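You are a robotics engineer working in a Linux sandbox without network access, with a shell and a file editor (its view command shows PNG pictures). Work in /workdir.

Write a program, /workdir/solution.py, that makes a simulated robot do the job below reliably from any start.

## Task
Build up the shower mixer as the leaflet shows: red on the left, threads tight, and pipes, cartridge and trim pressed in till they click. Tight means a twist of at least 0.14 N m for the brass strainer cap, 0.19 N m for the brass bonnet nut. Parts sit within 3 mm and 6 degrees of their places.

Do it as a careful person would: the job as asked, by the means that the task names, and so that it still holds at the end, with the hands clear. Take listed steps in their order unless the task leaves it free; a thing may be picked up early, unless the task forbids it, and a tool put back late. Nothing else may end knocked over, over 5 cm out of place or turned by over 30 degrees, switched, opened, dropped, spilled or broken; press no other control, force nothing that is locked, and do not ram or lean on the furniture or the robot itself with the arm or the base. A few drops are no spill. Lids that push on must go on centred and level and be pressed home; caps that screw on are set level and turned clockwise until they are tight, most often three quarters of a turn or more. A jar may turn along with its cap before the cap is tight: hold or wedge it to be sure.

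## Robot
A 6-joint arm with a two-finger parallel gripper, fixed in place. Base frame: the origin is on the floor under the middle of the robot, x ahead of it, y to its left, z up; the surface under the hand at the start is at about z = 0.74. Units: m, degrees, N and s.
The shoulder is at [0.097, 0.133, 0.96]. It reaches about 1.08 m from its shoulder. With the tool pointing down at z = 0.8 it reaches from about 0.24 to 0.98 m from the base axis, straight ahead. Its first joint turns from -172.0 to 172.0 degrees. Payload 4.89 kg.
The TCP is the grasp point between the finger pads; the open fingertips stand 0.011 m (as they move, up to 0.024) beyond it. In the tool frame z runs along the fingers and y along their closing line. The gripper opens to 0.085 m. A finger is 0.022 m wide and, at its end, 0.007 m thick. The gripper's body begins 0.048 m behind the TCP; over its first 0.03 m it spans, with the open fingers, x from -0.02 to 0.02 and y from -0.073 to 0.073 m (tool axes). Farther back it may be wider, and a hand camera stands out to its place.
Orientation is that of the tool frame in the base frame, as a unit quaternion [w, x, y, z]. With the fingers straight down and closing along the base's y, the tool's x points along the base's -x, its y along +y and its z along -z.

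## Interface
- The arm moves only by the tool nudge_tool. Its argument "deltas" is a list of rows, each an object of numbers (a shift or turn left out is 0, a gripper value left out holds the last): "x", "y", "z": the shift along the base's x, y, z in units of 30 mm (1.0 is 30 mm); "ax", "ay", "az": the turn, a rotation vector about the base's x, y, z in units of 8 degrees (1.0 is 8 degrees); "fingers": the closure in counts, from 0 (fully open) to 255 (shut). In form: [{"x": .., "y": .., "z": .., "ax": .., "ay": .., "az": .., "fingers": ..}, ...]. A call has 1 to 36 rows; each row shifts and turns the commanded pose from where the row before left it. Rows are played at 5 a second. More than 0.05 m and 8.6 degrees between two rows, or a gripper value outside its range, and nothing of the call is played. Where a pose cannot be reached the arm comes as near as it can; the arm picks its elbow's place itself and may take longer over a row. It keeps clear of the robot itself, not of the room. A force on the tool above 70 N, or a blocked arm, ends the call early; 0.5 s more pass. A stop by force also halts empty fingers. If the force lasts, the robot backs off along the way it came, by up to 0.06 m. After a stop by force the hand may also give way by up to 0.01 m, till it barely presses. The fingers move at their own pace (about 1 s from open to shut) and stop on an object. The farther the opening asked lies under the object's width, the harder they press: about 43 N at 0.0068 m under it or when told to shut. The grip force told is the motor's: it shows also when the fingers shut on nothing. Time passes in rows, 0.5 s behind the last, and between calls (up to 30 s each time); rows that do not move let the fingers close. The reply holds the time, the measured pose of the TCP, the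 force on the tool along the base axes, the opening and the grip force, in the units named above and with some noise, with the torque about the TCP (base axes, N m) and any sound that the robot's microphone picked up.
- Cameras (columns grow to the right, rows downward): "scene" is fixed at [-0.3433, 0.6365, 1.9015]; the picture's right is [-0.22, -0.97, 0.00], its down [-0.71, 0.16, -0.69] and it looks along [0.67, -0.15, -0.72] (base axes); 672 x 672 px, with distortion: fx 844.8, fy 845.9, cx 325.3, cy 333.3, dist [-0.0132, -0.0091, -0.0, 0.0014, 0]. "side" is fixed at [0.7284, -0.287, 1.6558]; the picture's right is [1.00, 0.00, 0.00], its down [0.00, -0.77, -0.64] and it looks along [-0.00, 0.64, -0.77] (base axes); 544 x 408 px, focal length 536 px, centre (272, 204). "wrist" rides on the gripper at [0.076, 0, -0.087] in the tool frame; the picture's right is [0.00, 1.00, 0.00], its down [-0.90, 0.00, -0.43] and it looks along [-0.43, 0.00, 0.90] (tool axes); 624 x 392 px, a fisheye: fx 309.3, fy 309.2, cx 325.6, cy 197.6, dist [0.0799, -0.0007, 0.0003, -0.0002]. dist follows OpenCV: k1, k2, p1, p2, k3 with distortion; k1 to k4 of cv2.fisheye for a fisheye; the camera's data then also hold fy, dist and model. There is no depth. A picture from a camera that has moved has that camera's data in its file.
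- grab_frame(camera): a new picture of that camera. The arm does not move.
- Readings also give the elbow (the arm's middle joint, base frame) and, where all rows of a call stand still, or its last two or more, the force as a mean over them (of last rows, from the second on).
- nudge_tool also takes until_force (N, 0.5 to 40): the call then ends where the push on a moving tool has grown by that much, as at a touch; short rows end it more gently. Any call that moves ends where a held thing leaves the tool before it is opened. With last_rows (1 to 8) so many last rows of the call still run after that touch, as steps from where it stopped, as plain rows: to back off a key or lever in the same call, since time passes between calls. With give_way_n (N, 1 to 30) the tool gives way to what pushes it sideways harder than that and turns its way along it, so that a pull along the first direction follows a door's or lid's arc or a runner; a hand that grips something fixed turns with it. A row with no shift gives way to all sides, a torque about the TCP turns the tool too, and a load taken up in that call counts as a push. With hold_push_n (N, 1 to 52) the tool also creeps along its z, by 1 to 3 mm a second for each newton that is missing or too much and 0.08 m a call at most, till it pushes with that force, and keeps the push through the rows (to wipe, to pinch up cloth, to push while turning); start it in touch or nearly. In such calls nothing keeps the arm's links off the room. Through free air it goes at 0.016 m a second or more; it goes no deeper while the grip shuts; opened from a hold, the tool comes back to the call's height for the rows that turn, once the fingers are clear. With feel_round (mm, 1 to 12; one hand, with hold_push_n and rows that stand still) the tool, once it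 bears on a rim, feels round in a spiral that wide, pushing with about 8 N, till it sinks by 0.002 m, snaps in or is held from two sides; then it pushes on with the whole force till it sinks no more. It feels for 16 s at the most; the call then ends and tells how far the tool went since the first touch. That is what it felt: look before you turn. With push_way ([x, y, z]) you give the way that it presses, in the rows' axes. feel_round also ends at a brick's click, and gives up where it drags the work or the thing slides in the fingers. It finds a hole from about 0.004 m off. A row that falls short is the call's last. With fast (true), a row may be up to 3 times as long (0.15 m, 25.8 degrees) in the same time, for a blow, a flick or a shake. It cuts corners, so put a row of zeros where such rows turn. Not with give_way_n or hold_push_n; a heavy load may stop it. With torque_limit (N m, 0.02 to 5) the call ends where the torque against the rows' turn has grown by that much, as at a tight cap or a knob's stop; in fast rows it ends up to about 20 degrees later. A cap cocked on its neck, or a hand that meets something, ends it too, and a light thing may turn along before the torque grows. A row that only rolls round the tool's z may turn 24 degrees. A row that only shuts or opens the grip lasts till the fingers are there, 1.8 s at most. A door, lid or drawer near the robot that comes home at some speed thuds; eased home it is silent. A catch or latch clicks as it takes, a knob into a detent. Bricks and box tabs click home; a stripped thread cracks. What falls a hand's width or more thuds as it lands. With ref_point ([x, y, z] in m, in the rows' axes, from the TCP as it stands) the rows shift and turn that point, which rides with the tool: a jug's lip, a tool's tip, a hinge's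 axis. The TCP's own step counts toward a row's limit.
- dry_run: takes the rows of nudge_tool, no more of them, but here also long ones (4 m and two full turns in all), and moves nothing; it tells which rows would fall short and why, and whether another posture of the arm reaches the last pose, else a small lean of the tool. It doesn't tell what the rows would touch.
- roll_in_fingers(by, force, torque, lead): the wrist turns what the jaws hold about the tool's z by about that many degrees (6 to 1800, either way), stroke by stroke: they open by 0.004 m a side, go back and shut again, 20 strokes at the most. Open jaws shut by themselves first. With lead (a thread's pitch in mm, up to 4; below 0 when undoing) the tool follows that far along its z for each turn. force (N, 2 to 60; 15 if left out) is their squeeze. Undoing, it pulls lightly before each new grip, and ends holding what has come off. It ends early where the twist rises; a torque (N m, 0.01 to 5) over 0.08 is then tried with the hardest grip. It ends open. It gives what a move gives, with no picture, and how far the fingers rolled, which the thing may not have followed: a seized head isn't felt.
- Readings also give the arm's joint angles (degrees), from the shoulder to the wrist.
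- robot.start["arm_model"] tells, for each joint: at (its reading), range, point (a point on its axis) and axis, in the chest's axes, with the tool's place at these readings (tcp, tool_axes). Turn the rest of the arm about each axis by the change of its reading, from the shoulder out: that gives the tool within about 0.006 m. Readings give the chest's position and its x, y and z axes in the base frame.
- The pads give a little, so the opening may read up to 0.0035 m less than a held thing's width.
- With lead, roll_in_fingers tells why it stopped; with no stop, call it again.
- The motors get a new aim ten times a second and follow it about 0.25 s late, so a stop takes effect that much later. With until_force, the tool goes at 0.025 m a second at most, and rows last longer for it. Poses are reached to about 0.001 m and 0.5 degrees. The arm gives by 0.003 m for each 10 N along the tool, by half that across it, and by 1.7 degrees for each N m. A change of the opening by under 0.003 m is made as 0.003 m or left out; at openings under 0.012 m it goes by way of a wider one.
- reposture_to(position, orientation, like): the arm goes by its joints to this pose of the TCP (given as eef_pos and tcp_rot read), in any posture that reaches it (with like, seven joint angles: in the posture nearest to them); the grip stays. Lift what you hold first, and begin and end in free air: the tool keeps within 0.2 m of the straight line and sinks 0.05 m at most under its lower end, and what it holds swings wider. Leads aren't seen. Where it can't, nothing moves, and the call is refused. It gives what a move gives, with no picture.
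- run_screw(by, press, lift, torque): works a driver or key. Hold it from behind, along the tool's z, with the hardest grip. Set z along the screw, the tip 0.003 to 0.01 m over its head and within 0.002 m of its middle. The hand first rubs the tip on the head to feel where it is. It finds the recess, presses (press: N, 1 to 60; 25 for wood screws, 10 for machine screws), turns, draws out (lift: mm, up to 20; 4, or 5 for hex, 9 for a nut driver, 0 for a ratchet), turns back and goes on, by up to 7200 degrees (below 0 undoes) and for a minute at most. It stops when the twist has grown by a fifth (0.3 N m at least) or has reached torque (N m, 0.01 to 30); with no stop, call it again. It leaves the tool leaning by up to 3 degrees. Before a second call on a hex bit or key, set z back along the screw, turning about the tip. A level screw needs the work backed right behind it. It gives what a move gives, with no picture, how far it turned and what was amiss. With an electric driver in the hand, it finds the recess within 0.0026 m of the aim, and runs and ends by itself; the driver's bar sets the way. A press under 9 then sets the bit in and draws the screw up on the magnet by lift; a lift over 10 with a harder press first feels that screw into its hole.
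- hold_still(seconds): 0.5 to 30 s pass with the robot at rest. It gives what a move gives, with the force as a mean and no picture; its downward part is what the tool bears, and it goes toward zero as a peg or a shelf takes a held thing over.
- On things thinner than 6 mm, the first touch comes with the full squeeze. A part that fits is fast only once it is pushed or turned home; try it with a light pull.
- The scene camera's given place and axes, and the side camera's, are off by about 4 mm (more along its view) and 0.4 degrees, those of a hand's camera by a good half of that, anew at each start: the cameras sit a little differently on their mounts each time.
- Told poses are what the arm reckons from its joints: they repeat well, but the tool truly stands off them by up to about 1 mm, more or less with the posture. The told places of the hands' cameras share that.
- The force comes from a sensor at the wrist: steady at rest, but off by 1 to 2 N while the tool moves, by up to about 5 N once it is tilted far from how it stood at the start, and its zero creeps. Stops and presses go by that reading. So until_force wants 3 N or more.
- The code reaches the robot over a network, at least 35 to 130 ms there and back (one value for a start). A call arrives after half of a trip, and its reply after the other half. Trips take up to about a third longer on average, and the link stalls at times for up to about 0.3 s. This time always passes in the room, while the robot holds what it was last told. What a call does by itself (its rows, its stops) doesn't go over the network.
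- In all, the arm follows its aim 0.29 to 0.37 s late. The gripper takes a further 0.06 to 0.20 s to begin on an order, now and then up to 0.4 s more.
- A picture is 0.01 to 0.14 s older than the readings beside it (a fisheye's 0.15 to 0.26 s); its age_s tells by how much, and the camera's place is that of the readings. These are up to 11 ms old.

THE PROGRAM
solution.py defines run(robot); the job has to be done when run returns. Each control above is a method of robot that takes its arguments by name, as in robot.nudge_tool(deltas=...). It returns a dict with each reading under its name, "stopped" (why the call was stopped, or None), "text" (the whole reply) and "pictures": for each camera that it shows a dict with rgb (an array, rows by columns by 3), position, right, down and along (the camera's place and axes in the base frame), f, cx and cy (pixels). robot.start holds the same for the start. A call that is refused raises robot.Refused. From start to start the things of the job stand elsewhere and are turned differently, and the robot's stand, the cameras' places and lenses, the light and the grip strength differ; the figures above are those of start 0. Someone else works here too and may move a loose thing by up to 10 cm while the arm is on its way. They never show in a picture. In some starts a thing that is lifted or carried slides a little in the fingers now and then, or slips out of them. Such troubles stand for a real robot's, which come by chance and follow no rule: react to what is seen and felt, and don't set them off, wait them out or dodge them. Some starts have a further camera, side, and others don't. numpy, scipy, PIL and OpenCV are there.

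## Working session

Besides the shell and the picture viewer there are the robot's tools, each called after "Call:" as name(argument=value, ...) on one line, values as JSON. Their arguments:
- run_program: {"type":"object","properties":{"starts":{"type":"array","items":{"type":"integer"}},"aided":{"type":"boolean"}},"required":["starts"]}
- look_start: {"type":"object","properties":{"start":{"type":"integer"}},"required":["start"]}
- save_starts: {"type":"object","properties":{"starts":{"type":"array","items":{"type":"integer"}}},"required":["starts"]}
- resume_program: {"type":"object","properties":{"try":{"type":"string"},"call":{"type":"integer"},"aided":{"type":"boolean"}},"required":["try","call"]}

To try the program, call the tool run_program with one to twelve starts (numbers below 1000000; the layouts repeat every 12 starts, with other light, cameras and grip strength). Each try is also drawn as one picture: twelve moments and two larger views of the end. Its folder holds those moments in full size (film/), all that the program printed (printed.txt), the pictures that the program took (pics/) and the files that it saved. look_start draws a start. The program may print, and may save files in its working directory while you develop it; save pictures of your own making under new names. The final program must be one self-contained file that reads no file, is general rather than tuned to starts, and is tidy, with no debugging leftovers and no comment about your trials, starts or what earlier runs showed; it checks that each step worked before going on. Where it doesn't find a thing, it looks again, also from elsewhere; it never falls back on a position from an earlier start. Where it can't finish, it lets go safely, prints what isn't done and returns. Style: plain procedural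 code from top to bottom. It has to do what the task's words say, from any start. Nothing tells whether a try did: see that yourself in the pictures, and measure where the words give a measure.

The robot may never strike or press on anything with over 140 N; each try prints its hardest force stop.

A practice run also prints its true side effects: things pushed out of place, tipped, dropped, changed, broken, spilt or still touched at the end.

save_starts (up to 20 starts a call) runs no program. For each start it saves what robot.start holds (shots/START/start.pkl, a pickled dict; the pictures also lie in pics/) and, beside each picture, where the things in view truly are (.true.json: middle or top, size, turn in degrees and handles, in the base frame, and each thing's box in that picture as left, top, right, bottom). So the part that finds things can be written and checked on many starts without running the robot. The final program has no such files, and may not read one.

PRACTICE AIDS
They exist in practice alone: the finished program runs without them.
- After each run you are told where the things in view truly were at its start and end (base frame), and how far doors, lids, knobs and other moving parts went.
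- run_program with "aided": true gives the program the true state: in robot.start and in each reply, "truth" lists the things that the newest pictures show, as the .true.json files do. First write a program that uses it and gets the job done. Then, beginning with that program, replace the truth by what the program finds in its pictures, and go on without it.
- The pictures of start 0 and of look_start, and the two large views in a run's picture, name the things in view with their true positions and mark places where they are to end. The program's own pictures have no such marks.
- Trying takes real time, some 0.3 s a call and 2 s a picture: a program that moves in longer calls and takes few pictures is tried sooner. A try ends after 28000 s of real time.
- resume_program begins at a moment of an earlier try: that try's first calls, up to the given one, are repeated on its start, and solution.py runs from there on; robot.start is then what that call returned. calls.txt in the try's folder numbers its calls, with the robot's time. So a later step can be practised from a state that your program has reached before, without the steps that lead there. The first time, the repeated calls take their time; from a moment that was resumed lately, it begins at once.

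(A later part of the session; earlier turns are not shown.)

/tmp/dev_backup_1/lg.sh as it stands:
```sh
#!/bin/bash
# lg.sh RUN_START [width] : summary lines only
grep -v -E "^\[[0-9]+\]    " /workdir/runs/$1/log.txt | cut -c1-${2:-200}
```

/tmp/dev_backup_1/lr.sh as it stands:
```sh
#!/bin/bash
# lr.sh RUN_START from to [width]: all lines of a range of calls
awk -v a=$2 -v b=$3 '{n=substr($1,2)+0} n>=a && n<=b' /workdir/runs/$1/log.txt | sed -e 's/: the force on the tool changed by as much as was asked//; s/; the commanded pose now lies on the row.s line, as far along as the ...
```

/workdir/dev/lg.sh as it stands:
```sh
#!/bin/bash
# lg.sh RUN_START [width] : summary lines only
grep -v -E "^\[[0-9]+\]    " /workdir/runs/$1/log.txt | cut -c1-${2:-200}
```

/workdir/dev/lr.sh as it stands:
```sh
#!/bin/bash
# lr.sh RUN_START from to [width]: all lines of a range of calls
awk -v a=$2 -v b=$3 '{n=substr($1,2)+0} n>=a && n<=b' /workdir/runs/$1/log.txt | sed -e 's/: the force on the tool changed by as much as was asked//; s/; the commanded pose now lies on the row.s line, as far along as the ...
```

Call:
run_program(starts=[85,86,87,88,89,90,91,92,93,94,95,96], aided=true)

```text
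start 85: the program ran to its end; ended at 1257 s after 631 calls; force stops 0; side effects: none; picture: runs/026_start85/film.png
truly, at the start (base frame, m): inlet strainer middle [0.511, 0.608, 0.76], turned 45.0 degrees; inlet strainer middle [0.476, 0.376, 0.76], turned 93.0 degrees; red limit ring middle [0.808, 0.48, 0.746], turned 100.0 degrees; chrome sleeve middle [0.828, 0.171, 0.77], turned 147.0 degrees; red supply pipe middle [0.379, 0.691, 0.748], turned -115.0 degrees; brass strainer cap middle [0.636, 0.514, 0.753], turned 119.0 degrees; blue supply pipe middle [0.794, 0.35, 0.748], turned -171.0 degrees; brass strainer cap middle [0.404, 0.462, 0.753], turned 153.0 degrees; valve cartridge middle [0.312, 0.632, 0.753], turned -100.0 degrees; brass bonnet nut middle [0.614, 0.265, 0.749], turned 139.0 degrees; chrome trim plate middle [0.402, 0.778, 0.763], turned 53.0 degrees; shower lever middle [0.872, 0.398, 0.755], turned -116.0 degrees; white lever button middle [0.683, 0.485, 0.748], turned -59.0 degrees
truly, at the end (base frame, m): inlet strainer middle [0.49, 0.513, 0.812], turned 41.0 degrees; inlet strainer middle [0.584, 0.42, 0.812], turned 92.0 degrees; red limit ring middle [0.538, 0.466, 0.856], turned 109.0 degrees; chrome sleeve middle [0.538, 0.467, 0.845], turned 177.0 degrees; red supply pipe middle [0.432, 0.572, 0.796], turned 132.0 degrees; brass strainer cap middle [0.584, 0.42, 0.825], turned -98.0 degrees; blue supply pipe middle [0.643, 0.361, 0.796], turned 99.0 degrees; brass strainer cap middle [0.491, 0.513, 0.825], turned -44.0 degrees; valve cartridge middle [0.539, 0.468, 0.845], turned -45.0 degrees; brass bonnet nut middle [0.537, 0.467, 0.841], turned -20.0 degrees; chrome trim plate middle [0.537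, 0.467, 0.858], turned -45.0 degrees; shower lever middle [0.516, 0.444, 0.893], turned -44.0 degrees; white lever button middle [0.538, 0.467, 0.91], turned -54.0 degrees; leaflet middle [0.766, 0.73, 0.873], turned -47.0 degrees

start 86: the program ran to its end; ended at 1178 s after 583 calls; force stops 0; side effects: none; picture: runs/026_start86/film.png
truly, at the start (base frame, m): inlet strainer middle [0.308, 0.689, 0.76], turned 116.0 degrees; inlet strainer middle [0.687, 0.506, 0.76], turned -26.0 degrees; red limit ring middle [0.727, 0.378, 0.746], turned -46.0 degrees; chrome sleeve middle [0.854, 0.163, 0.77], turned 170.0 degrees; red supply pipe middle [0.346, 0.599, 0.748], turned -130.0 degrees; brass strainer cap middle [0.5, 0.642, 0.753], turned 40.0 degrees; blue supply pipe middle [0.606, 0.335, 0.748], turned -151.0 degrees; brass strainer cap middle [0.819, 0.416, 0.753], turned -38.0 degrees; valve cartridge middle [0.202, 0.797, 0.753], turned -28.0 degrees; brass bonnet nut middle [0.414, 0.444, 0.749], turned -67.0 degrees; chrome trim plate middle [0.39, 0.932, 0.758], turned 123.0 degrees; shower lever middle [0.708, 0.264, 0.755], turned -66.0 degrees; white lever button middle [0.876, 0.403, 0.748], turned 32.0 degrees
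truly, at the end (base frame, m): inlet strainer middle [0.62, 0.456, 0.812], turned 84.0 degrees; red limit ring middle [0.573, 0.502, 0.856], turned -31.0 degrees; chrome sleeve middle [0.573, 0.502, 0.845], turned -158.0 degrees; red supply pipe middle [0.467, 0.608, 0.796], turned -139.0 degrees; brass strainer cap middle [0.526, 0.549, 0.825], turned -162.0 degrees; blue supply pipe middle [0.678, 0.397, 0.796], turned 51.0 degrees; brass strainer cap middle [0.619, 0.455, 0.825], turned 127.0 degrees; valve cartridge middle [0.574, 0.503, 0.845], turned -42.0 degrees; brass bonnet nut middle [0.573, 0.502, 0.841], turned 80.0 degrees; chrome trim plate middle [0.573, 0.502, 0.858], turned -44.0 degrees; shower lever middle [0.551, 0.479, 0.893], turned -44.0 degrees; white lever button middle [0.573, 0.502, 0.91], turned 48.0 degrees; leaflet middle [0.803, 0.737, 0.873], turned -50.0 degrees

start 87: the program ran to its end; ended at 1238 s after 611 calls; force stops 0; side effects: none; picture: runs/026_start87/film.png
truly, at the start (base frame, m): inlet strainer middle [0.26, 0.744, 0.76], turned -57.0 degrees; inlet strainer middle [0.616, 0.606, 0.76], turned 131.0 degrees; red limit ring middle [0.712, 0.228, 0.746], turned -165.0 degrees; chrome sleeve middle [0.774, 0.474, 0.77], turned 119.0 degrees; red supply pipe middle [0.347, 0.708, 0.748], turned -101.0 degrees; brass strainer cap middle [0.387, 0.448, 0.753], turned 135.0 degrees; blue supply pipe middle [0.615, 0.443, 0.748], turned -171.0 degrees; brass strainer cap middle [0.67, 0.501, 0.753], turned -180.0 degrees; valve cartridge middle [0.153, 0.682, 0.753], turned 117.0 degrees; brass bonnet nut middle [0.552, 0.289, 0.749], turned 169.0 degrees; chrome trim plate middle [0.306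, 0.986, 0.759], turned -65.0 degrees; shower lever middle [0.519, 0.147, 0.755], turned -1.0 degrees; white lever button middle [0.541, 0.631, 0.748], turned 21.0 degrees
truly, at the end (base frame, m): inlet strainer middle [0.513, 0.491, 0.812], turned -86.0 degrees; inlet strainer middle [0.42, 0.585, 0.812], turned 139.0 degrees; red limit ring middle [0.467, 0.537, 0.856], turned -135.0 degrees; chrome sleeve middle [0.466, 0.537, 0.845], turned 135.0 degrees; red supply pipe middle [0.361, 0.643, 0.796], turned -140.0 degrees; brass strainer cap middle [0.42, 0.584, 0.825], turned -64.0 degrees; blue supply pipe middle [0.572, 0.432, 0.796], turned 47.0 degrees; brass strainer cap middle [0.513, 0.491, 0.825], turned -15.0 degrees; valve cartridge middle [0.468, 0.539, 0.845], turned -44.0 degrees; brass bonnet nut middle [0.467, 0.537, 0.841], turned -8.0 degrees; chrome trim plate middle [0.467, 0.537, 0.858], turned -45.0 degrees; shower lever middle [0.444, 0.515, 0.893], turned -45.0 degrees; white lever button middle [0.467, 0.538, 0.91], turned 15.0 degrees; leaflet middle [0.69, 0.786, 0.873], turned -44.0 degrees

start 88: the program ran to its end; ended at 1253 s after 623 calls; force stops 0; side effects: none; picture: runs/026_start88/film.png
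truly, at the start (base frame, m): inlet strainer middle [0.364, 0.478, 0.76], turned 13.0 degrees; inlet strainer middle [0.676, 0.616, 0.76], turned 165.0 degrees; red limit ring middle [0.74, 0.324, 0.746], turned 8.0 degrees; chrome sleeve middle [0.501, 0.422, 0.77], turned 54.0 degrees; red supply pipe middle [0.406, 0.787, 0.748], turned -132.0 degrees; brass strainer cap middle [0.434, 0.673, 0.753], turned -47.0 degrees; blue supply pipe middle [0.712, 0.517, 0.748], turned -131.0 degrees; brass strainer cap middle [0.855, 0.274, 0.753], turned -71.0 degrees; valve cartridge middle [0.159, 0.701, 0.753], turned -146.0 degrees; brass bonnet nut middle [0.628, 0.35, 0.749], turned -72.0 degrees; chrome trim plate middle [0.398, 0.965, 0.757], turned -92.0 degrees; shower lever middle [0.821, 0.41, 0.755], turned -9.0 degrees; white lever button middle [0.599, 0.683, 0.748], turned -59.0 degrees
truly, at the end (base frame, m): inlet strainer middle [0.491, 0.585, 0.812], turned 12.0 degrees; inlet strainer middle [0.583, 0.491, 0.812], turned 166.0 degrees; red limit ring middle [0.538, 0.538, 0.856], turned 30.0 degrees; chrome sleeve middle [0.538, 0.538, 0.845], turned 52.0 degrees; red supply pipe middle [0.432, 0.643, 0.796], turned -143.0 degrees; brass strainer cap middle [0.491, 0.584, 0.825], turned 82.0 degrees; blue supply pipe middle [0.643, 0.432, 0.796], turned 46.0 degrees; brass strainer cap middle [0.584, 0.491, 0.825], turned 109.0 degrees; valve cartridge middle [0.539, 0.539, 0.845], turned -44.0 degrees; brass bonnet nut middle [0.537, 0.537, 0.841], turned 110.0 degrees; chrome trim plate middle [0.537, 0.537, 0.858], turned -45.0 degrees; shower lever middle [0.515, 0.515, 0.893], turned -45.0 degrees; white lever button middle [0.538, 0.538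, 0.91], turned -65.0 degrees; leaflet middle [0.781, 0.782, 0.873], turned -45.0 degrees

start 89: the program ran to its end; ended at 1458 s after 721 calls; force stops 0; side effects: none; picture: runs/026_start89/film.png
truly, at the start (base frame, m): inlet strainer middle [0.316, 0.504, 0.76], turned -96.0 degrees; inlet strainer middle [0.5, 0.354, 0.76], turned -18.0 degrees; red limit ring middle [0.593, 0.352, 0.746], turned -144.0 degrees; chrome sleeve middle [0.908, 0.258, 0.77], turned 15.0 degrees; red supply pipe middle [0.298, 0.725, 0.748], turned -138.0 degrees; brass strainer cap middle [0.194, 0.684, 0.753], turned 10.0 degrees; blue supply pipe middle [0.708, 0.361, 0.748], turned -166.0 degrees; brass strainer cap middle [0.659, 0.443, 0.753], turned 4.0 degrees; valve cartridge middle [0.271, 0.542, 0.753], turned 144.0 degrees; brass bonnet nut middle [0.734, 0.475, 0.749], turned -136.0 degrees; chrome trim plate middle [0.264, 0.885, 0.757], turned 176.0 degrees; shower lever middle [0.779, 0.262, 0.755], turned -51.0 degrees; white lever button middle [0.491, 0.22, 0.748], turned 32.0 degrees
truly, at the end (base frame, m): inlet strainer middle [0.456, 0.549, 0.812], turned -102.0 degrees; inlet strainer middle [0.549, 0.455, 0.812], turned -12.0 degrees; red limit ring middle [0.503, 0.502, 0.856], turned -128.0 degrees; chrome sleeve middle [0.502, 0.502, 0.845], turned 38.0 degrees; red supply pipe middle [0.397, 0.608, 0.796], turned -149.0 degrees; brass strainer cap middle [0.549, 0.455, 0.825], turned 130.0 degrees; blue supply pipe middle [0.608, 0.397, 0.796], turned -162.0 degrees; brass strainer cap middle [0.455, 0.549, 0.825], turned -131.0 degrees; valve cartridge middle [0.503, 0.503, 0.845], turned -43.0 degrees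; brass bonnet nut middle [0.502, 0.502, 0.841], turned 149.0 degrees; chrome trim plate middle [0.502, 0.502, 0.858], turned -45.0 degrees; shower lever middle [0.48, 0.479, 0.893], turned -45.0 degrees; white lever button middle [0.502, 0.502, 0.91], turned -5.0 degrees; leaflet middle [0.744, 0.686, 0.873], turned -44.0 degrees

start 90: the program ran to its end; ended at 1159 s after 550 calls; force stops 0; side effects: none; picture: runs/026_start90/film.png
truly, at the start (base frame, m): inlet strainer middle [0.316, 0.566, 0.76], turned 151.0 degrees; inlet strainer middle [0.591, 0.215, 0.76], turned 114.0 degrees; red limit ring middle [0.758, 0.541, 0.746], turned -63.0 degrees; chrome sleeve middle [0.801, 0.471, 0.77], turned -128.0 degrees; red supply pipe middle [0.482, 0.635, 0.748], turned -142.0 degrees; brass strainer cap middle [0.688, 0.608, 0.753], turned 50.0 degrees; blue supply pipe middle [0.773, 0.299, 0.748], turned -128.0 degrees; brass strainer cap middle [0.743, 0.061, 0.753], turned -122.0 degrees; valve cartridge middle [0.261, 0.659, 0.753], turned 94.0 degrees; brass bonnet nut middle [0.643, 0.169, 0.749], turned 67.0 degrees; chrome trim plate middle [0.45, 0.916, 0.759], turned 80.0 degrees; shower lever middle [0.951, 0.363, 0.755], turned 17.0 degrees; white lever button middle [0.64, 0.658, 0.748], turned -167.0 degrees
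truly, at the end (base frame, m): inlet strainer middle [0.562, 0.513, 0.812], turned 133.0 degrees; inlet strainer middle [0.655, 0.42, 0.812], turned 132.0 degrees; red limit ring middle [0.609, 0.467, 0.856], turned -62.0 degrees; chrome sleeve middle [0.609, 0.467, 0.845], turned -122.0 degrees; red supply pipe middle [0.503, 0.572, 0.796], turned 49.0 degrees; brass strainer cap middle [0.561, 0.513, 0.825], turned -135.0 degrees; blue supply pipe middle [0.714, 0.361, 0.796], turned -136.0 degrees; brass strainer cap middle [0.655, 0.42, 0.825], turned 63.0 degrees; valve cartridge middle [0.61, 0.468, 0.845], turned -45.0 degrees; brass bonnet nut middle [0.608, 0.467, 0.841], turned -107.0 degrees; chrome trim plate middle [0.608, 0.467, 0.858], turned -45.0 degrees; shower lever middle [0.586, 0.444, 0.893], turned -44.0 degrees; white lever button middle [0.609, 0.467, 0.91], turned -177.0 degrees; leaflet middle [0.848, 0.706, 0.873], turned -45.0 degrees

start 91: the program ran to its end; ended at 1488 s after 757 calls; force stops 0; side effects: none; picture: runs/026_start91/film.png
truly, at the start (base frame, m): inlet strainer middle [0.073, 0.633, 0.76], turned 39.0 degrees; inlet strainer middle [0.305, 0.833, 0.76], turned 51.0 degrees; red limit ring middle [0.113, 0.923, 0.746], turned -144.0 degrees; chrome sleeve middle [0.127, 0.664, 0.77], turned 179.0 degrees; red supply pipe middle [-0.037, 0.755, 0.748], turned 96.0 degrees; brass strainer cap middle [0.105, 0.522, 0.753], turned 170.0 degrees; blue supply pipe middle [0.391, 0.8, 0.748], turned -95.0 degrees; brass strainer cap middle [0.238, 0.639, 0.753], turned 123.0 degrees; valve cartridge middle [-0.179, 0.605, 0.753], turned -62.0 degrees; brass bonnet nut middle [0.674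, 0.706, 0.749], turned 26.0 degrees; chrome trim plate middle [-0.045, 0.845, 0.763], turned -151.0 degrees; shower lever middle [0.428, 0.904, 0.755], turned -173.0 degrees; white lever button middle [0.185, 0.93, 0.748], turned 87.0 degrees
truly, at the end (base frame, m): inlet strainer middle [0.084, 0.76, 0.812], turned 41.0 degrees; inlet strainer middle [0.216, 0.76, 0.812], turned 55.0 degrees; red limit ring middle [0.15, 0.761, 0.856], turned -136.0 degrees; chrome sleeve middle [0.15, 0.76, 0.845], turned 179.0 degrees; red supply pipe middle [0.001, 0.76, 0.796], turned -90.0 degrees; brass strainer cap middle [0.216, 0.76, 0.825], turned -28.0 degrees; blue supply pipe middle [0.299, 0.76, 0.796], turned -108.0 degrees; brass strainer cap middle [0.084, 0.76, 0.825], turned -62.0 degrees; valve cartridge middle [0.15, 0.762, 0.845], turned 1.0 degrees; brass bonnet nut middle [0.15, 0.76, 0.841], turned -142.0 degrees; chrome trim plate middle [0.15, 0.76, 0.858], turned 0.0 degrees; shower lever middle [0.15, 0.729, 0.893], turned 1.0 degrees; white lever button middle [0.15, 0.761, 0.91], turned 82.0 degrees; trim plate rest middle [-0.088, 0.874, 0.746], turned 7.0 degrees; leaflet middle [0.158, 1.107, 0.873], turned -3.0 degrees

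start 92: the program ran to its end; ended at 1237 s after 608 calls; force stops 0; side effects: none; picture: runs/026_start92/film.png
truly, at the start (base frame, m): inlet strainer middle [0.503, 0.635, 0.76], turned -19.0 degrees; inlet strainer middle [0.387, 0.576, 0.76], turned 112.0 degrees; red limit ring middle [0.575, 0.6, 0.746], turned 31.0 degrees; chrome sleeve middle [0.721, 0.475, 0.77], turned 144.0 degrees; red supply pipe middle [0.403, 0.645, 0.748], turned -130.0 degrees; brass strainer cap middle [0.256, 0.83, 0.753], turned -89.0 degrees; blue supply pipe middle [0.659, 0.293, 0.748], turned -173.0 degrees; brass strainer cap middle [0.875, 0.47, 0.753], turned 75.0 degrees; valve cartridge middle [0.194, 0.591, 0.753], turned -159.0 degrees; brass bonnet nut middle [0.546, 0.225, 0.749], turned 118.0 degrees; chrome trim plate middle [0.401, 0.898, 0.761], turned 118.0 degrees; shower lever middle [0.886, 0.194, 0.755], turned 53.0 degrees; white lever button middle [0.469, 0.143, 0.748], turned -36.0 degrees
truly, at the end (base frame, m): inlet strainer middle [0.549, 0.455, 0.812], turned -33.0 degrees; inlet strainer middle [0.456, 0.549, 0.812], turned 106.0 degrees; red limit ring middle [0.503, 0.502, 0.856], turned 69.0 degrees; chrome sleeve middle [0.502, 0.503, 0.845], turned 155.0 degrees; red supply pipe middle [0.397, 0.608, 0.796], turned -139.0 degrees; brass strainer cap middle [0.455, 0.549, 0.825], turned 54.0 degrees; blue supply pipe middle [0.608, 0.397, 0.796], turned 52.0 degrees; brass strainer cap middle [0.549, 0.455, 0.825], turned -121.0 degrees; valve cartridge middle [0.504, 0.504, 0.845], turned -43.0 degrees; brass bonnet nut middle [0.502, 0.502, 0.841], turned -59.0 degrees; chrome trim plate middle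 [0.502, 0.502, 0.858], turned -45.0 degrees; shower lever middle [0.48, 0.479, 0.893], turned -44.0 degrees; white lever button middle [0.503, 0.502, 0.91], turned -17.0 degrees; leaflet middle [0.719, 0.742, 0.873], turned -47.0 degrees

start 93: the program ran to its end; ended at 1269 s after 658 calls; force stops 0; side effects: none; picture: runs/026_start93/film.png
truly, at the start (base frame, m): inlet strainer middle [0.615, 0.203, 0.76], turned 104.0 degrees; inlet strainer middle [0.998, 0.221, 0.76], turned 129.0 degrees; red limit ring middle [0.892, -0.012, 0.746], turned 172.0 degrees; chrome sleeve middle [0.675, 0.404, 0.77], turned -18.0 degrees; red supply pipe middle [0.554, 0.535, 0.748], turned -115.0 degrees; brass strainer cap middle [0.473, 0.229, 0.753], turned 128.0 degrees; blue supply pipe middle [0.797, 0.193, 0.748], turned -122.0 degrees; brass strainer cap middle [0.986, 0.088, 0.753], turned -3.0 degrees; valve cartridge middle [0.371, 0.368, 0.753], turned 173.0 degrees; brass bonnet nut middle [0.804, 0.01, 0.749], turned 55.0 degrees; chrome trim plate middle [0.541, 0.672, 0.762], turned 97.0 degrees; shower lever middle [0.839, 0.275, 0.755], turned -98.0 degrees; white lever button middle [0.704, 0.154, 0.748], turned -140.0 degrees
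truly, at the end (base frame, m): inlet strainer middle [0.597, 0.336, 0.812], turned 117.0 degrees; inlet strainer middle [0.69, 0.244, 0.812], turned 141.0 degrees; red limit ring middle [0.644, 0.29, 0.856], turned -164.0 degrees; chrome sleeve middle [0.643, 0.29, 0.845], turned -23.0 degrees; red supply pipe middle [0.538, 0.395, 0.796], turned -141.0 degrees; brass strainer cap middle [0.597, 0.337, 0.825], turned -68.0 degrees; blue supply pipe middle [0.749, 0.184, 0.796], turned -136.0 degrees; brass strainer cap middle [0.69, 0.243, 0.825], turned 171.0 degrees; valve cartridge middle [0.645, 0.291, 0.845], turned -44.0 degrees; brass bonnet nut middle [0.643, 0.29, 0.841], turned -115.0 degrees; chrome trim plate middle [0.643, 0.29, 0.858], turned -45.0 degrees; shower lever middle [0.621, 0.267, 0.893], turned -45.0 degrees; white lever button middle [0.644, 0.29, 0.91], turned -142.0 degrees; leaflet middle [0.938, 0.48, 0.873], turned -46.0 degrees

start 94: the program ran to its end; ended at 1204 s after 628 calls; force stops 0; side effects: none; picture: runs/026_start94/film.png
truly, at the start (base frame, m): inlet strainer middle [0.487, 0.729, 0.76], turned -93.0 degrees; inlet strainer middle [0.771, 0.418, 0.76], turned 102.0 degrees; red limit ring middle [0.796, 0.138, 0.746], turned -120.0 degrees; chrome sleeve middle [0.558, 0.599, 0.77], turned -51.0 degrees; red supply pipe middle [0.37, 0.666, 0.748], turned -124.0 degrees; brass strainer cap middle [0.232, 0.781, 0.753], turned 62.0 degrees; blue supply pipe middle [0.677, 0.414, 0.748], turned -140.0 degrees; brass strainer cap middle [0.667, 0.198, 0.753], turned -73.0 degrees; valve cartridge middle [0.221, 0.659, 0.753], turned -30.0 degrees; brass bonnet nut middle [0.325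, 0.372, 0.749], turned -162.0 degrees; chrome trim plate middle [0.369, 0.918, 0.759], turned 70.0 degrees; shower lever middle [0.849, 0.294, 0.755], turned -127.0 degrees; white lever button middle [0.452, 0.411, 0.748], turned -163.0 degrees; leaflet middle [0.746, 0.665, 0.873], turned -45.0 degrees
truly, at the end (base frame, m): inlet strainer middle [0.456, 0.549, 0.812], turned -100.0 degrees; inlet strainer middle [0.548, 0.455, 0.812], turned 113.0 degrees; red limit ring middle [0.502, 0.503, 0.856], turned -84.0 degrees; chrome sleeve middle [0.502, 0.502, 0.845], turned 16.0 degrees; red supply pipe middle [0.397, 0.608, 0.796], turned -140.0 degrees; brass strainer cap middle [0.455, 0.549, 0.825], turned -160.0 degrees; blue supply pipe middle [0.608, 0.397, 0.796], turned 50.0 degrees; brass strainer cap middle [0.549, 0.455, 0.825], turned 117.0 degrees; valve cartridge middle [0.504, 0.503, 0.845], turned -47.0 degrees; brass bonnet nut middle [0.502, 0.502, 0.841], turned 5.0 degrees; chrome trim plate middle [0.502, 0.502, 0.858], turned -45.0 degrees; shower lever middle [0.48, 0.479, 0.893], turned -45.0 degrees; white lever button middle [0.503, 0.502, 0.91], turned -163.0 degrees; leaflet middle [0.746, 0.665, 0.873], turned -45.0 degrees

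start 95: the program ran to its end; ended at 1329 s after 657 calls; force stops 0; side effects: none; picture: runs/026_start95/film.png
truly, at the start (base frame, m): inlet strainer middle [0.363, 0.731, 0.76], turned -135.0 degrees; inlet strainer middle [0.786, 0.33, 0.76], turned 36.0 degrees; red limit ring middle [0.692, 0.159, 0.746], turned 154.0 degrees; chrome sleeve middle [0.599, 0.347, 0.77], turned -4.0 degrees; red supply pipe middle [0.432, 0.644, 0.748], turned -121.0 degrees; brass strainer cap middle [0.468, 0.406, 0.753], turned -48.0 degrees; blue supply pipe middle [0.873, 0.406, 0.748], turned -112.0 degrees; brass strainer cap middle [0.955, 0.491, 0.753], turned -50.0 degrees; valve cartridge middle [0.262, 0.812, 0.753], turned -16.0 degrees; brass bonnet nut middle [0.781, 0.194, 0.749], turned 43.0 degrees; chrome trim plate middle [0.41, 0.905, 0.759], turned -140.0 degrees; shower lever middle [0.788, 0.485, 0.755], turned 121.0 degrees; white lever button middle [0.697, 0.509, 0.748], turned 62.0 degrees
truly, at the end (base frame, m): inlet strainer middle [0.527, 0.548, 0.812], turned -154.0 degrees; inlet strainer middle [0.62, 0.456, 0.812], turned 48.0 degrees; red limit ring middle [0.573, 0.502, 0.856], turned -175.0 degrees; chrome sleeve middle [0.573, 0.502, 0.845], turned 9.0 degrees; red supply pipe middle [0.467, 0.608, 0.796], turned -150.0 degrees; brass strainer cap middle [0.526, 0.549, 0.825], turned 111.0 degrees; blue supply pipe middle [0.678, 0.397, 0.796], turned -140.0 degrees; brass strainer cap middle [0.619, 0.455, 0.825], turned 103.0 degrees; valve cartridge middle [0.574, 0.504, 0.845], turned -44.0 degrees; brass bonnet nut middle [0.573, 0.502, 0.841], turned -123.0 degrees; chrome trim plate middle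 [0.573, 0.502, 0.858], turned -45.0 degrees; shower lever middle [0.55, 0.48, 0.893], turned -46.0 degrees; white lever button middle [0.573, 0.503, 0.91], turned 76.0 degrees; leaflet middle [0.785, 0.788, 0.873], turned -43.0 degrees

start 96: the program ran to its end; ended at 1566 s after 816 calls; force stops 0; side effects: none; picture: runs/026_start96/film.png
truly, at the start (base frame, m): inlet strainer middle [0.629, 0.655, 0.76], turned -142.0 degrees; inlet strainer middle [0.872, 0.458, 0.76], turned 33.0 degrees; red limit ring middle [0.944, 0.335, 0.746], turned -66.0 degrees; chrome sleeve middle [1.013, 0.161, 0.77], turned -12.0 degrees; red supply pipe middle [0.505, 0.609, 0.748], turned -143.0 degrees; brass strainer cap middle [0.472, 0.525, 0.753], turned -36.0 degrees; blue supply pipe middle [0.674, 0.308, 0.748], turned -96.0 degrees; brass strainer cap middle [0.793, 0.22, 0.753], turned -72.0 degrees; valve cartridge middle [0.322, 0.585, 0.753], turned -24.0 degrees; brass bonnet nut middle [0.836, 0.405, 0.749], turned -102.0 degrees; chrome trim plate middle [0.478, 0.875, 0.758], turned 33.0 degrees; shower lever middle [1.045, 0.243, 0.755], turned 51.0 degrees; white lever button middle [0.917, 0.154, 0.748], turned -174.0 degrees
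truly, at the end (base frame, m): inlet strainer middle [0.562, 0.513, 0.812], turned -148.0 degrees; inlet strainer middle [0.655, 0.42, 0.812], turned 27.0 degrees; red limit ring middle [0.608, 0.466, 0.856], turned -41.0 degrees; chrome sleeve middle [0.608, 0.467, 0.845], turned 6.0 degrees; red supply pipe middle [0.503, 0.572, 0.796], turned -156.0 degrees; brass strainer cap middle [0.561, 0.513, 0.825], turned 179.0 degrees; blue supply pipe middle [0.714, 0.361, 0.796], turned -144.0 degrees; brass strainer cap middle [0.655, 0.42, 0.825], turned 102.0 degrees; valve cartridge middle [0.609, 0.468, 0.845], turned -43.0 degrees; brass bonnet nut middle [0.608, 0.467, 0.841], turned 71.0 degrees; chrome trim plate middle [0.608, 0.467, 0.858], turned -45.0 degrees; shower lever middle [0.586, 0.444, 0.893], turned -45.0 degrees; white lever button middle [0.608, 0.467, 0.91], turned -146.0 degrees; leaflet middle [0.837, 0.68, 0.873], turned -47.0 degrees
```

```bash
cd /workdir/dev; for n in 85 86 87 88 89 90 91 92 93 94 95 96; do echo "== $n"; grep -E "PRINT|RAKE|notch|Trace|Error" ../runs/026_start$n/log.txt | cut -c1-150; grep -E "screwed" ../runs/026_start$n/log.txt | awk '{printf "%s/%s ", $3,$5}'; grep FELT ../runs/026_start$n/log.txt | sed -E 's/.*FELT //; s/ fast (.).*/\1/; s/red |blue //' | awk '{printf "%s ", $2}'; echo; done; grep -h "strainer" ../runs/026_start86/log.txt | cut -c1-170
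```

```text
== 85
[325] notch 2 2.1 1.0
[344] PRINT Fitting the nut: the fingers did not get hold of the nut.
True/0.22 True/0.24 True/0.44 -0.3F -0.5F -0.1T -0.1T 0.2T -0.0T 0.1T 0.2T 0.0F 0.1F -0.8T 0.0T -0.2T 
== 86
True/0.24 True/0.22 True/0.3 -0.4F -0.6F -0.1T -0.2T 0.2T 0.1T -0.3T 0.2T 0.0F 0.3F 0.6F 0.2T 0.0T -0.3T 
== 87
[359] PRINT Fitting the ring: the fingers did not get hold of the ring.
True/0.25 True/0.22 True/0.32 -0.6F -0.6F -0.4T -0.4T 0.4T 0.3T -0.5T -0.0T -0.3F -0.3F -0.2T -0.4T -0.6T 
== 88
[421] PRINT Fitting the sleeve: the sleeve is no longer where it was.
True/0.2 True/0.2 True/0.3 -0.6F -0.5F -0.5T -0.5T 0.1T 0.3T -0.1T 0.1T -0.4F -0.5F -0.4T -0.3T -0.4T 
== 89
[322] PRINT Fitting the nut: the nut slipped out of the fingers.
[395] PRINT Fitting the nut: the nut slipped out of the fingers.
True/0.24 True/0.23 True/0.28 -0.0F -0.0F 0.2T 0.4T 0.1T 0.3T 0.0T 0.5T 0.2F 1.4F 0.4T 0.5T 0.3T 
== 90
True/0.21 True/0.25 True/0.35 0.6F 0.5F 1.0T 0.8T 0.6T 0.1T 0.8T 1.3T 1.2F 1.1F 1.0T 1.3T 0.5T 
== 91
[180] PRINT Fitting the red pipe: the plate slipped out of the fingers.
[307] PRINT Fitting the cartridge: the cartridge slipped out of the fingers.
[628] PRINT Fitting the lever: the lever slipped out of the fingers.
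True/0.22 True/0.21 True/0.28 0.2F 0.3F 0.5T 0.6T 0.6T -0.1T 1.2T 1.1T 0.7F 0.5F 0.4T 0.7T 0.6T 
== 92
[538] PRINT Fitting the button: the fingers did not get hold of the button.
True/0.18 True/0.18 True/0.27 -0.8F -0.9F -0.7T -0.8T 0.0T 0.2T -0.8T -0.4T -0.7F -0.5F -0.4T -0.4T -0.6T 
== 93
[306] PRINT Fitting the cartridge: the cartridge slipped out of the fingers.
True/0.22 True/0.2 True/0.3 -0.8F -0.8F -0.6T -0.4T 0.2T 1.6T -0.4T -0.2T -0.3F -0.4F -0.4T -0.3T -0.4T 
== 94
True/0.24 True/0.21 True/0.28 -0.0F 0.3F 0.4T 0.4T 0.3T 0.2T 1.3T 0.5T 0.3F 0.7F 0.5T 0.7T 0.5T 
== 95
[544] PRINT Fitting the lever: the lever is no longer where it was.
True/0.25 True/0.21 True/0.33 -0.8F -1.0F -0.5T -0.7T 0.2T 0.2T -0.8T -0.4T -0.2F -0.5F -0.6T -0.5T -0.6T 
== 96
[276] PRINT Fitting the cartridge: the cartridge slipped out of the fingers.
[319] PRINT Fitting the cartridge: the cartridge slipped out of the fingers.
[717] PRINT Fitting the lever: the lever does not go home.
True/0.24 True/0.25 True/0.31 -0.6F -0.7F -0.2T -0.5T 0.1T 0.2T -0.3T -0.0T -0.4F -0.3F 1.0F -0.3T 1.3F 1.3F 1.1F -0.1T -0.4T 
[32] PICK strainer [78, 83, 20] tilt 0 roll -16
[34] refine strainer q 0.97 moved 0.4mm 0.0deg true-own [-1.0, 0.3, -0.0] tilt 0
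[41] grip strainer q 0.57 seen [-0.0, 0.0, 0.3] [-0.1, -0.0, -0.1] taken [0.0, -0.0, 0.0] true-own [-0.8, -0.0, 0.5] tilt 0
[55] FELT strainer -0.4 fast False t 116
[55] PICK strainer [-320, -55, 20] tilt 0 roll 0
[57] refine strainer q 0.97 moved 0.1mm 0.0deg true-own [-0.6, -0.2, 0.0] tilt 0
[63] grip strainer q 0.57 seen [-0.0, -0.1, -0.1] [0.0, -0.0, -0.0] taken [0.0, -0.0, 0.0] true-own [-0.8, -0.4, -0.4] tilt 1
[75] FELT strainer -0.6 fast False t 158
```

View /workdir/runs/026_start86/film.png

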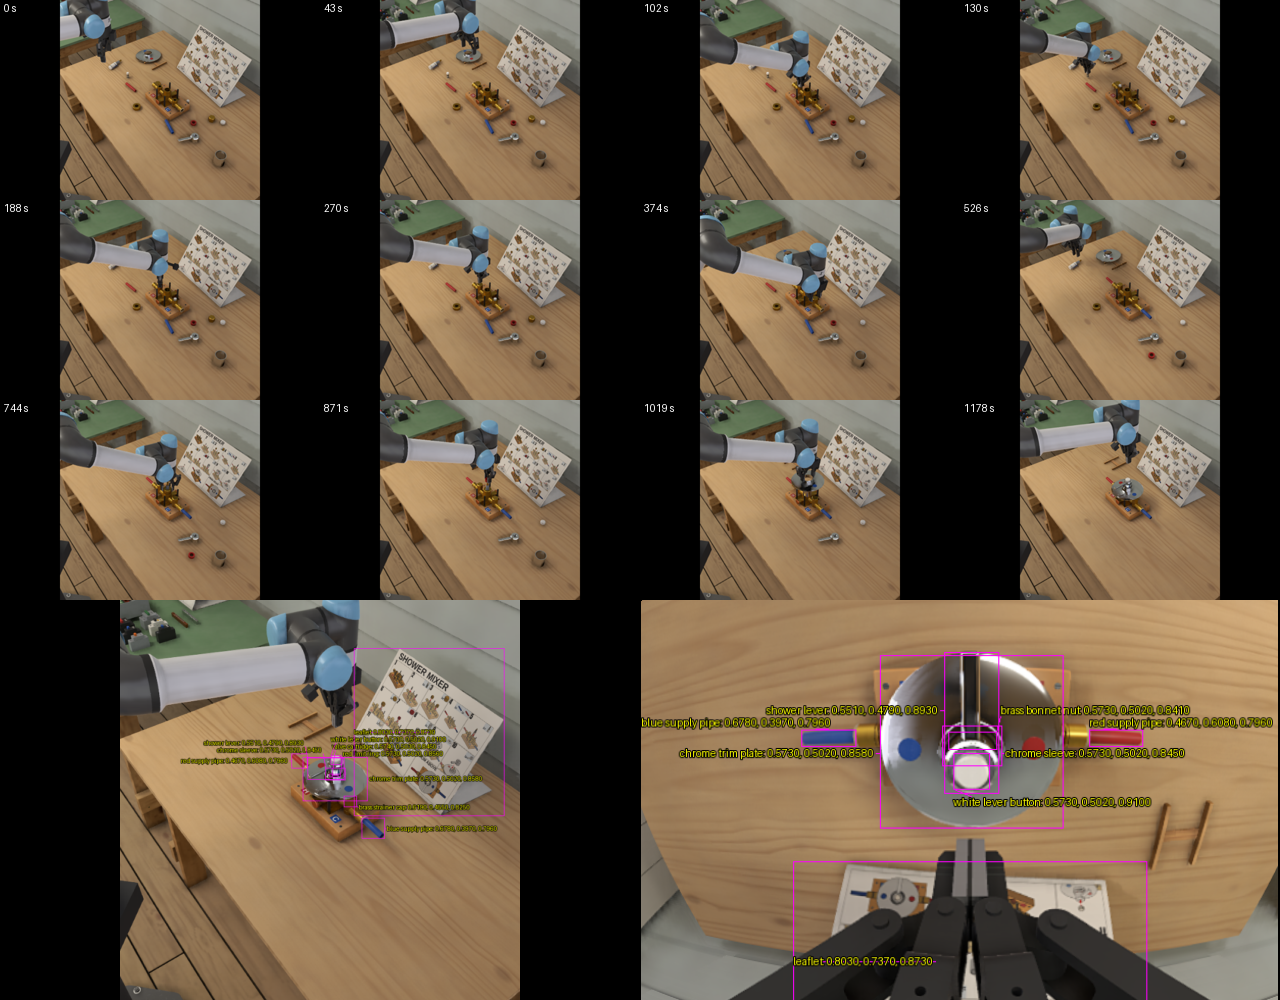

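```bash
cd /workdir/dev; ./lg.sh 026_start96 170 | awk '{n=substr($1,2)+0} n>=650 && n<=790'; echo; ./lr.sh 026_start85 336 345 200; ./lr.sh 026_start87 352 359 200;  ./lr.sh 026_start92 530 538 200
```

```text
[651] PUT [320, -120, 0] tilt 0
[658] PICK lever [320, -120, 15] tilt 0 roll -128
[660] refine lever q 0.64 moved 2.7mm 6.3deg true-own [-0.3, -0.6, -0.0] tilt 0 dyaw 0.7
[666] grip lever q 0.31 seen [-0.2, -0.0, -1.1] [-0.0, 0.4, -1.7] taken [0.0, -0.0, 0.0] true-own [-0.3, -0.0, 0.4] tilt 1 dyaw 0.5
[672] slid 2.2
[679] skew lever 4.6 true-own [-0.5, -3.4, -2.0] tilt 0 dyaw 4.9
[681] FELT lever 1.3 fast False t 1344
[682] skew lever 4.7 true-own [-0.5, -3.4, -2.0] tilt 0 dyaw 4.9
[689] slid 1.5
[695] skew lever 2.9 true-own [0.2, -1.3, -2.0] tilt 0 dyaw 2.9
[697] FELT lever 1.3 fast False t 1368
[698] skew lever 3.0 true-own [-0.5, -2.0, -2.0] tilt 0 dyaw 2.9
[704] slid 1.6
[710] skew lever 4.4 true-own [0.2, -2.7, -1.0] tilt 0 dyaw 4.9
[712] FELT lever 1.1 fast False t 1390
[713] skew lever 4.5 true-own [0.2, -2.7, -1.0] tilt 0 dyaw 4.9
[717] PRINT Fitting the lever: the lever does not go home.
[718] PUT [-80, -220, 0] tilt 0
[733] EXAM lever [-80, -220, 15] tilt 0 q 0.44 true-own [0.5, 0.4, -0.0] tilt 0 dyaw 0.0
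[733] PICK lever [-80, -220, 15] tilt 0 roll -30
[735] refine lever q 0.51 moved 0.1mm 0.1deg true-own [-0.4, -0.2, 0.0] tilt 0 dyaw -0.1
[744] grip lever q 0.41 seen [-0.3, -0.0, -0.3] [-0.1, 0.6, -1.3] taken [0.0, -0.0, 0.0] true-own [0.2, -0.9, 0.0] tilt 0 dyaw -0.0
[752] slid 1.8
[760] skew lever -0.1 true-own [-0.5, -0.6, -1.0] tilt 0 dyaw -0.1
[772] pressed lever fast True short -0.3 peak 35
[780] FELT lever -0.1 fast True t 1510
[781] skew lever -0.3 true-own [-0.5, -0.6, 0.0] tilt 0 dyaw -0.1
[781] PICK button [440, -4, 8] tilt 0 roll 1
[783] refine button q 0.89 moved 0.2mm 0.0deg true-own [-0.1, 0.3, -0.0] tilt 0

[336]  n11 t 706.9 [196.3,-90.0,85.6] F [0.5,0.5,0.2] Mz 0.02 op 55.2 0.1 q7 -2.7
[337]    pic 337
[337] refine nut q 0.88 moved 0.6mm 0.0deg true-own [-0.1,-0.3,-0.0] tilt 0
[338]  n2 t 708.0 [197.1,-89.3,85.6] F [0.1,0.2,0.1] Mz 0.04 op 55.2 0.1 q7 -2.7
[339]  n3 t 709.3 [194.6,-88.9,86.5] F [1.1,0.2,0.0] Mz 0.01 op 55.2 0.1 q7 -2.6
[340]  n3 t 710.6 [195.8,-88.8,86.0] F [0.8,-0.2,-0.1] Mz 0.03 op 55.2 0.1 q7 -2.1
[341]  n13 until_force=7 t 713.9 [196.7,-88.5,25.3] F [0.5,0.4,0.4] Mz 0.03 op 55.2 0.0 q7 -2.2
[342]  n3 t 715.2 [195.8,-89.3,26.8] F [1.0,0.1,0.2] Mz 0.02 op 55.2 0.1 q7 -1.9
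[343]  n3 t 716.5 [195.6,-89.2,25.8] F [0.6,0.1,0.1] Mz 0.02 op 55.2 0.1 q7 -2.1
[344]  n2 t 718.4 [195.6,-89.2,25.9] F [0.4,0.1,0.4] Mz 0.02 op 0.0 41.0 q7 -2.1
[344] PRINT Fitting the nut: the fingers did not get hold of the nut.
[345]  n2 t 719.9 [195.6,-89.2,25.8] F [0.4,0.1,0.5] Mz 0.02 op 5.9 0.0 q7 -2.1
[352]  n10 until_force=5 t 771.7 [-0.1,0.4,134.0] F [-0.7,0.6,0.9] Mz 0.01 op 24.4 0.1 q7 -3.9 stopped in row 9
[353]  n4 t 773.3 [-0.2,-0.2,155.7] F [-0.8,0.4,-1.0] Mz -0.01 op 24.4 0.0 q7 -3.9
[353] FELT nut -0.0 fast True t 773
[353] PICK ring [392,-46,6] tilt 0 roll -7
[354]  n16 t 779.1 [391.7,-47.2,85.4] F [-0.9,0.4,-0.2] Mz 0.01 op 41.2 0.1 q7 -7.3
[355]    pic 355
[355] refine ring q 0.93 moved 0.5mm 0.0deg true-own [0.4,0.4,0.0] tilt 0
[356]  n2 t 780.4 [391.6,-47.2,85.5] F [-0.8,0.6,-0.2] Mz 0.01 op 41.2 0.1 q7 -7.3
[357]  n14 until_force=7 t 784.0 [391.2,-47.6,25.6] F [-0.9,0.4,0.3] Mz 0.01 op 41.2 0.2 q7 -7.3
[358]  n3 t 785.3 [391.7,-46.8,25.8] F [-0.8,0.2,-0.1] Mz 0.01 op 41.2 0.0 q7 -7.1
[359]  n2 t 787.1 [391.7,-46.9,25.8] F [-0.9,0.3,-0.1] Mz 0.01 op 0.0 33.4 q7 -7.1
[359] PRINT Fitting the ring: the fingers did not get hold of the ring.
[530]  n2 t 1097.0 [-0.3,0.3,191.9] F [-0.2,-0.5,2.3] Mz -0.02 op 19.1 0.4 q7 -7.9
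[531]    . hold_s seconds=0.5 t 1098.1 [-0.3,0.3,191.9] F [-0.5,-0.5,2.1] Mz -0.03 op 19.1 0.4 q7 -7.9
[532]  n4 t 1099.6 [-0.2,-0.2,213.7] F [0.3,-0.4,-0.9] Mz -0.04 op 19.1 0.0 q7 -7.7
[532] FELT lever -0.4 fast True t 1100
[533]    pic 533
[533] skew lever 0.7 true-own [-0.5,-0.7,0.0] tilt 0 dyaw 1.2
[533] PICK button [231,-278,8] tilt 0 roll 1
[534]  n14 t 1104.2 [231.0,-278.8,91.6] F [0.2,-0.0,-0.9] Mz -0.02 op 37.3 0.2 q7 1.4
[535]    pic 535
[535] refine button q 0.96 moved 0.6mm 0.0deg true-own [-1.1,0.5,-0.0] tilt 0
[536]  n2 t 1105.5 [230.8,-277.9,92.0] F [-0.1,-0.4,-0.8] Mz -0.02 op 37.3 0.0 q7 1.5
[537]  n13 until_force=7 t 1108.8 [230.9,-277.5,31.7] F [-0.3,0.3,-0.2] Mz -0.01 op 37.3 0.0 q7 1.5
[538]  n2 t 1110.8 [230.9,-277.5,31.7] F [-0.2,0.3,-0.3] Mz -0.01 op 0.0 46.2 q7 1.5
[538] PRINT Fitting the button: the fingers did not get hold of the button.
```

```bash
cd /workdir/dev; n=$(grep screwed ../runs/026_start92/log.txt | head -1 | sed -E 's/\[([0-9]+)\].*/\1/'); ./lr.sh 026_start92 $((n-34)) $n 110 | grep -E "hold_s|torque|n1 |slid"; n=$(grep screwed ../runs/026_start85/log.txt | tail -1 | sed -E 's/\[([0-9]+)\].*/\1/'); ./lr.sh 026_start85 $((n-8)) $n 240
```

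```text
[86]    . hold_s seconds=0.5 t 181.8 [-66.1,-0.1,137.2] F [-0.2,-0.1,-1.0] Mz -0.03 op 32.7 61.6 q7 -150.0
[88]    . hold_s seconds=0.5 t 186.3 [-66.0,-0.0,117.0] F [-0.2,0.0,-0.1] Mz 0.0 op 32.7 61.9 q7 -150.0
[90]    . hold_s seconds=0.5 t 190.9 [-65.8,-0.1,111.5] F [0.1,0.4,0.0] Mz -0.02 op 32.7 62.0 q7 -150.1
[91] slid 4.5
[92]  n34 hold_push_n=5 torque_limit=0.12 t 203.2 [-65.9,-0.0,110.7] F [0.1,-0.9,4.4] Mz 0.01 op 32.7 61.4 q7 
[98]  n36 hold_push_n=5 torque_limit=0.12 t 220.8 [-65.6,-0.3,108.8] F [4.3,-3.1,4.4] Mz 0.0 op 33.7 61.6 q7 1
[104]  n36 hold_push_n=5 torque_limit=0.12 t 238.3 [-66.4,0.1,108.9] F [0.9,-1.0,5.9] Mz 0.0 op 35.3 61.6 q7 1
[111]  n36 hold_push_n=5 torque_limit=0.12 t 258.6 [-65.7,-0.1,109.8] F [-0.4,0.7,0.2] Mz -0.14 op 32.3 61.7 q
[112]  n1 t 259.5 [-65.7,-0.1,109.8] F [0.8,0.9,-0.5] Mz 0.09 op 32.3 61.4 q7 63.6
[113]  n1 t 260.5 [-65.7,-0.1,109.8] F [0.6,0.0,-0.6] Mz 0.14 op 32.3 62.1 q7 65.6
[114]  n1 t 261.4 [-65.7,-0.1,109.8] F [0.1,-0.1,-0.6] Mz 0.14 op 32.3 61.8 q7 67.7
[115]  n1 t 262.3 [-65.7,-0.1,109.8] F [0.4,0.0,-0.8] Mz 0.14 op 32.3 61.4 q7 69.6
[116]  n1 t 263.3 [-65.8,-0.2,109.8] F [0.3,0.1,-0.7] Mz 0.18 op 32.3 61.3 q7 71.7
[423]  n3 t 921.1 [0.5,-0.5,120.5] F [0.8,-0.2,0.8] Mz 0.0 op 55.5 0.0 q7 -166.3
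[424]  n3 t 922.4 [0.1,0.5,121.6] F [1.1,-0.1,0.3] Mz 0.0 op 55.5 0.0 q7 -165.8
[425]  n2 t 924.6 [0.1,0.4,121.8] F [0.9,-0.1,0.4] Mz 0.02 op 43.1 52.6 q7 -166.0
[426]  n36 hold_push_n=5 torque_limit=0.12 t 926.0 [0.1,0.4,121.7] F [1.2,-0.2,0.6] Mz -0.11 op 43.1 51.4 q7 -148.4 stopped in row 3: the torque grew by the amount asked; the commanded pose is now the measured one
[427]  n1 t 926.9 [0.1,0.4,121.7] F [1.1,-0.1,0.2] Mz 0.22 op 43.1 50.5 q7 -147.2
[428]  n1 t 927.8 [0.0,0.3,121.7] F [0.9,-0.4,-0.2] Mz 0.23 op 43.1 51.6 q7 -145.0
[429]  n1 t 928.7 [0.0,0.3,121.7] F [0.8,0.5,-0.2] Mz 0.25 op 43.1 51.1 q7 -143.1
[430]  n1 t 929.6 [0.0,0.3,121.7] F [1.2,0.8,-0.2] Mz 0.28 op 43.1 51.4 q7 -141.0
[431]  n2 t 931.1 [0.0,0.3,121.7] F [1.0,0.6,-0.3] Mz 0.0 op 55.2 0.0 q7 -140.5
[431] screwed True peak 0.44
```

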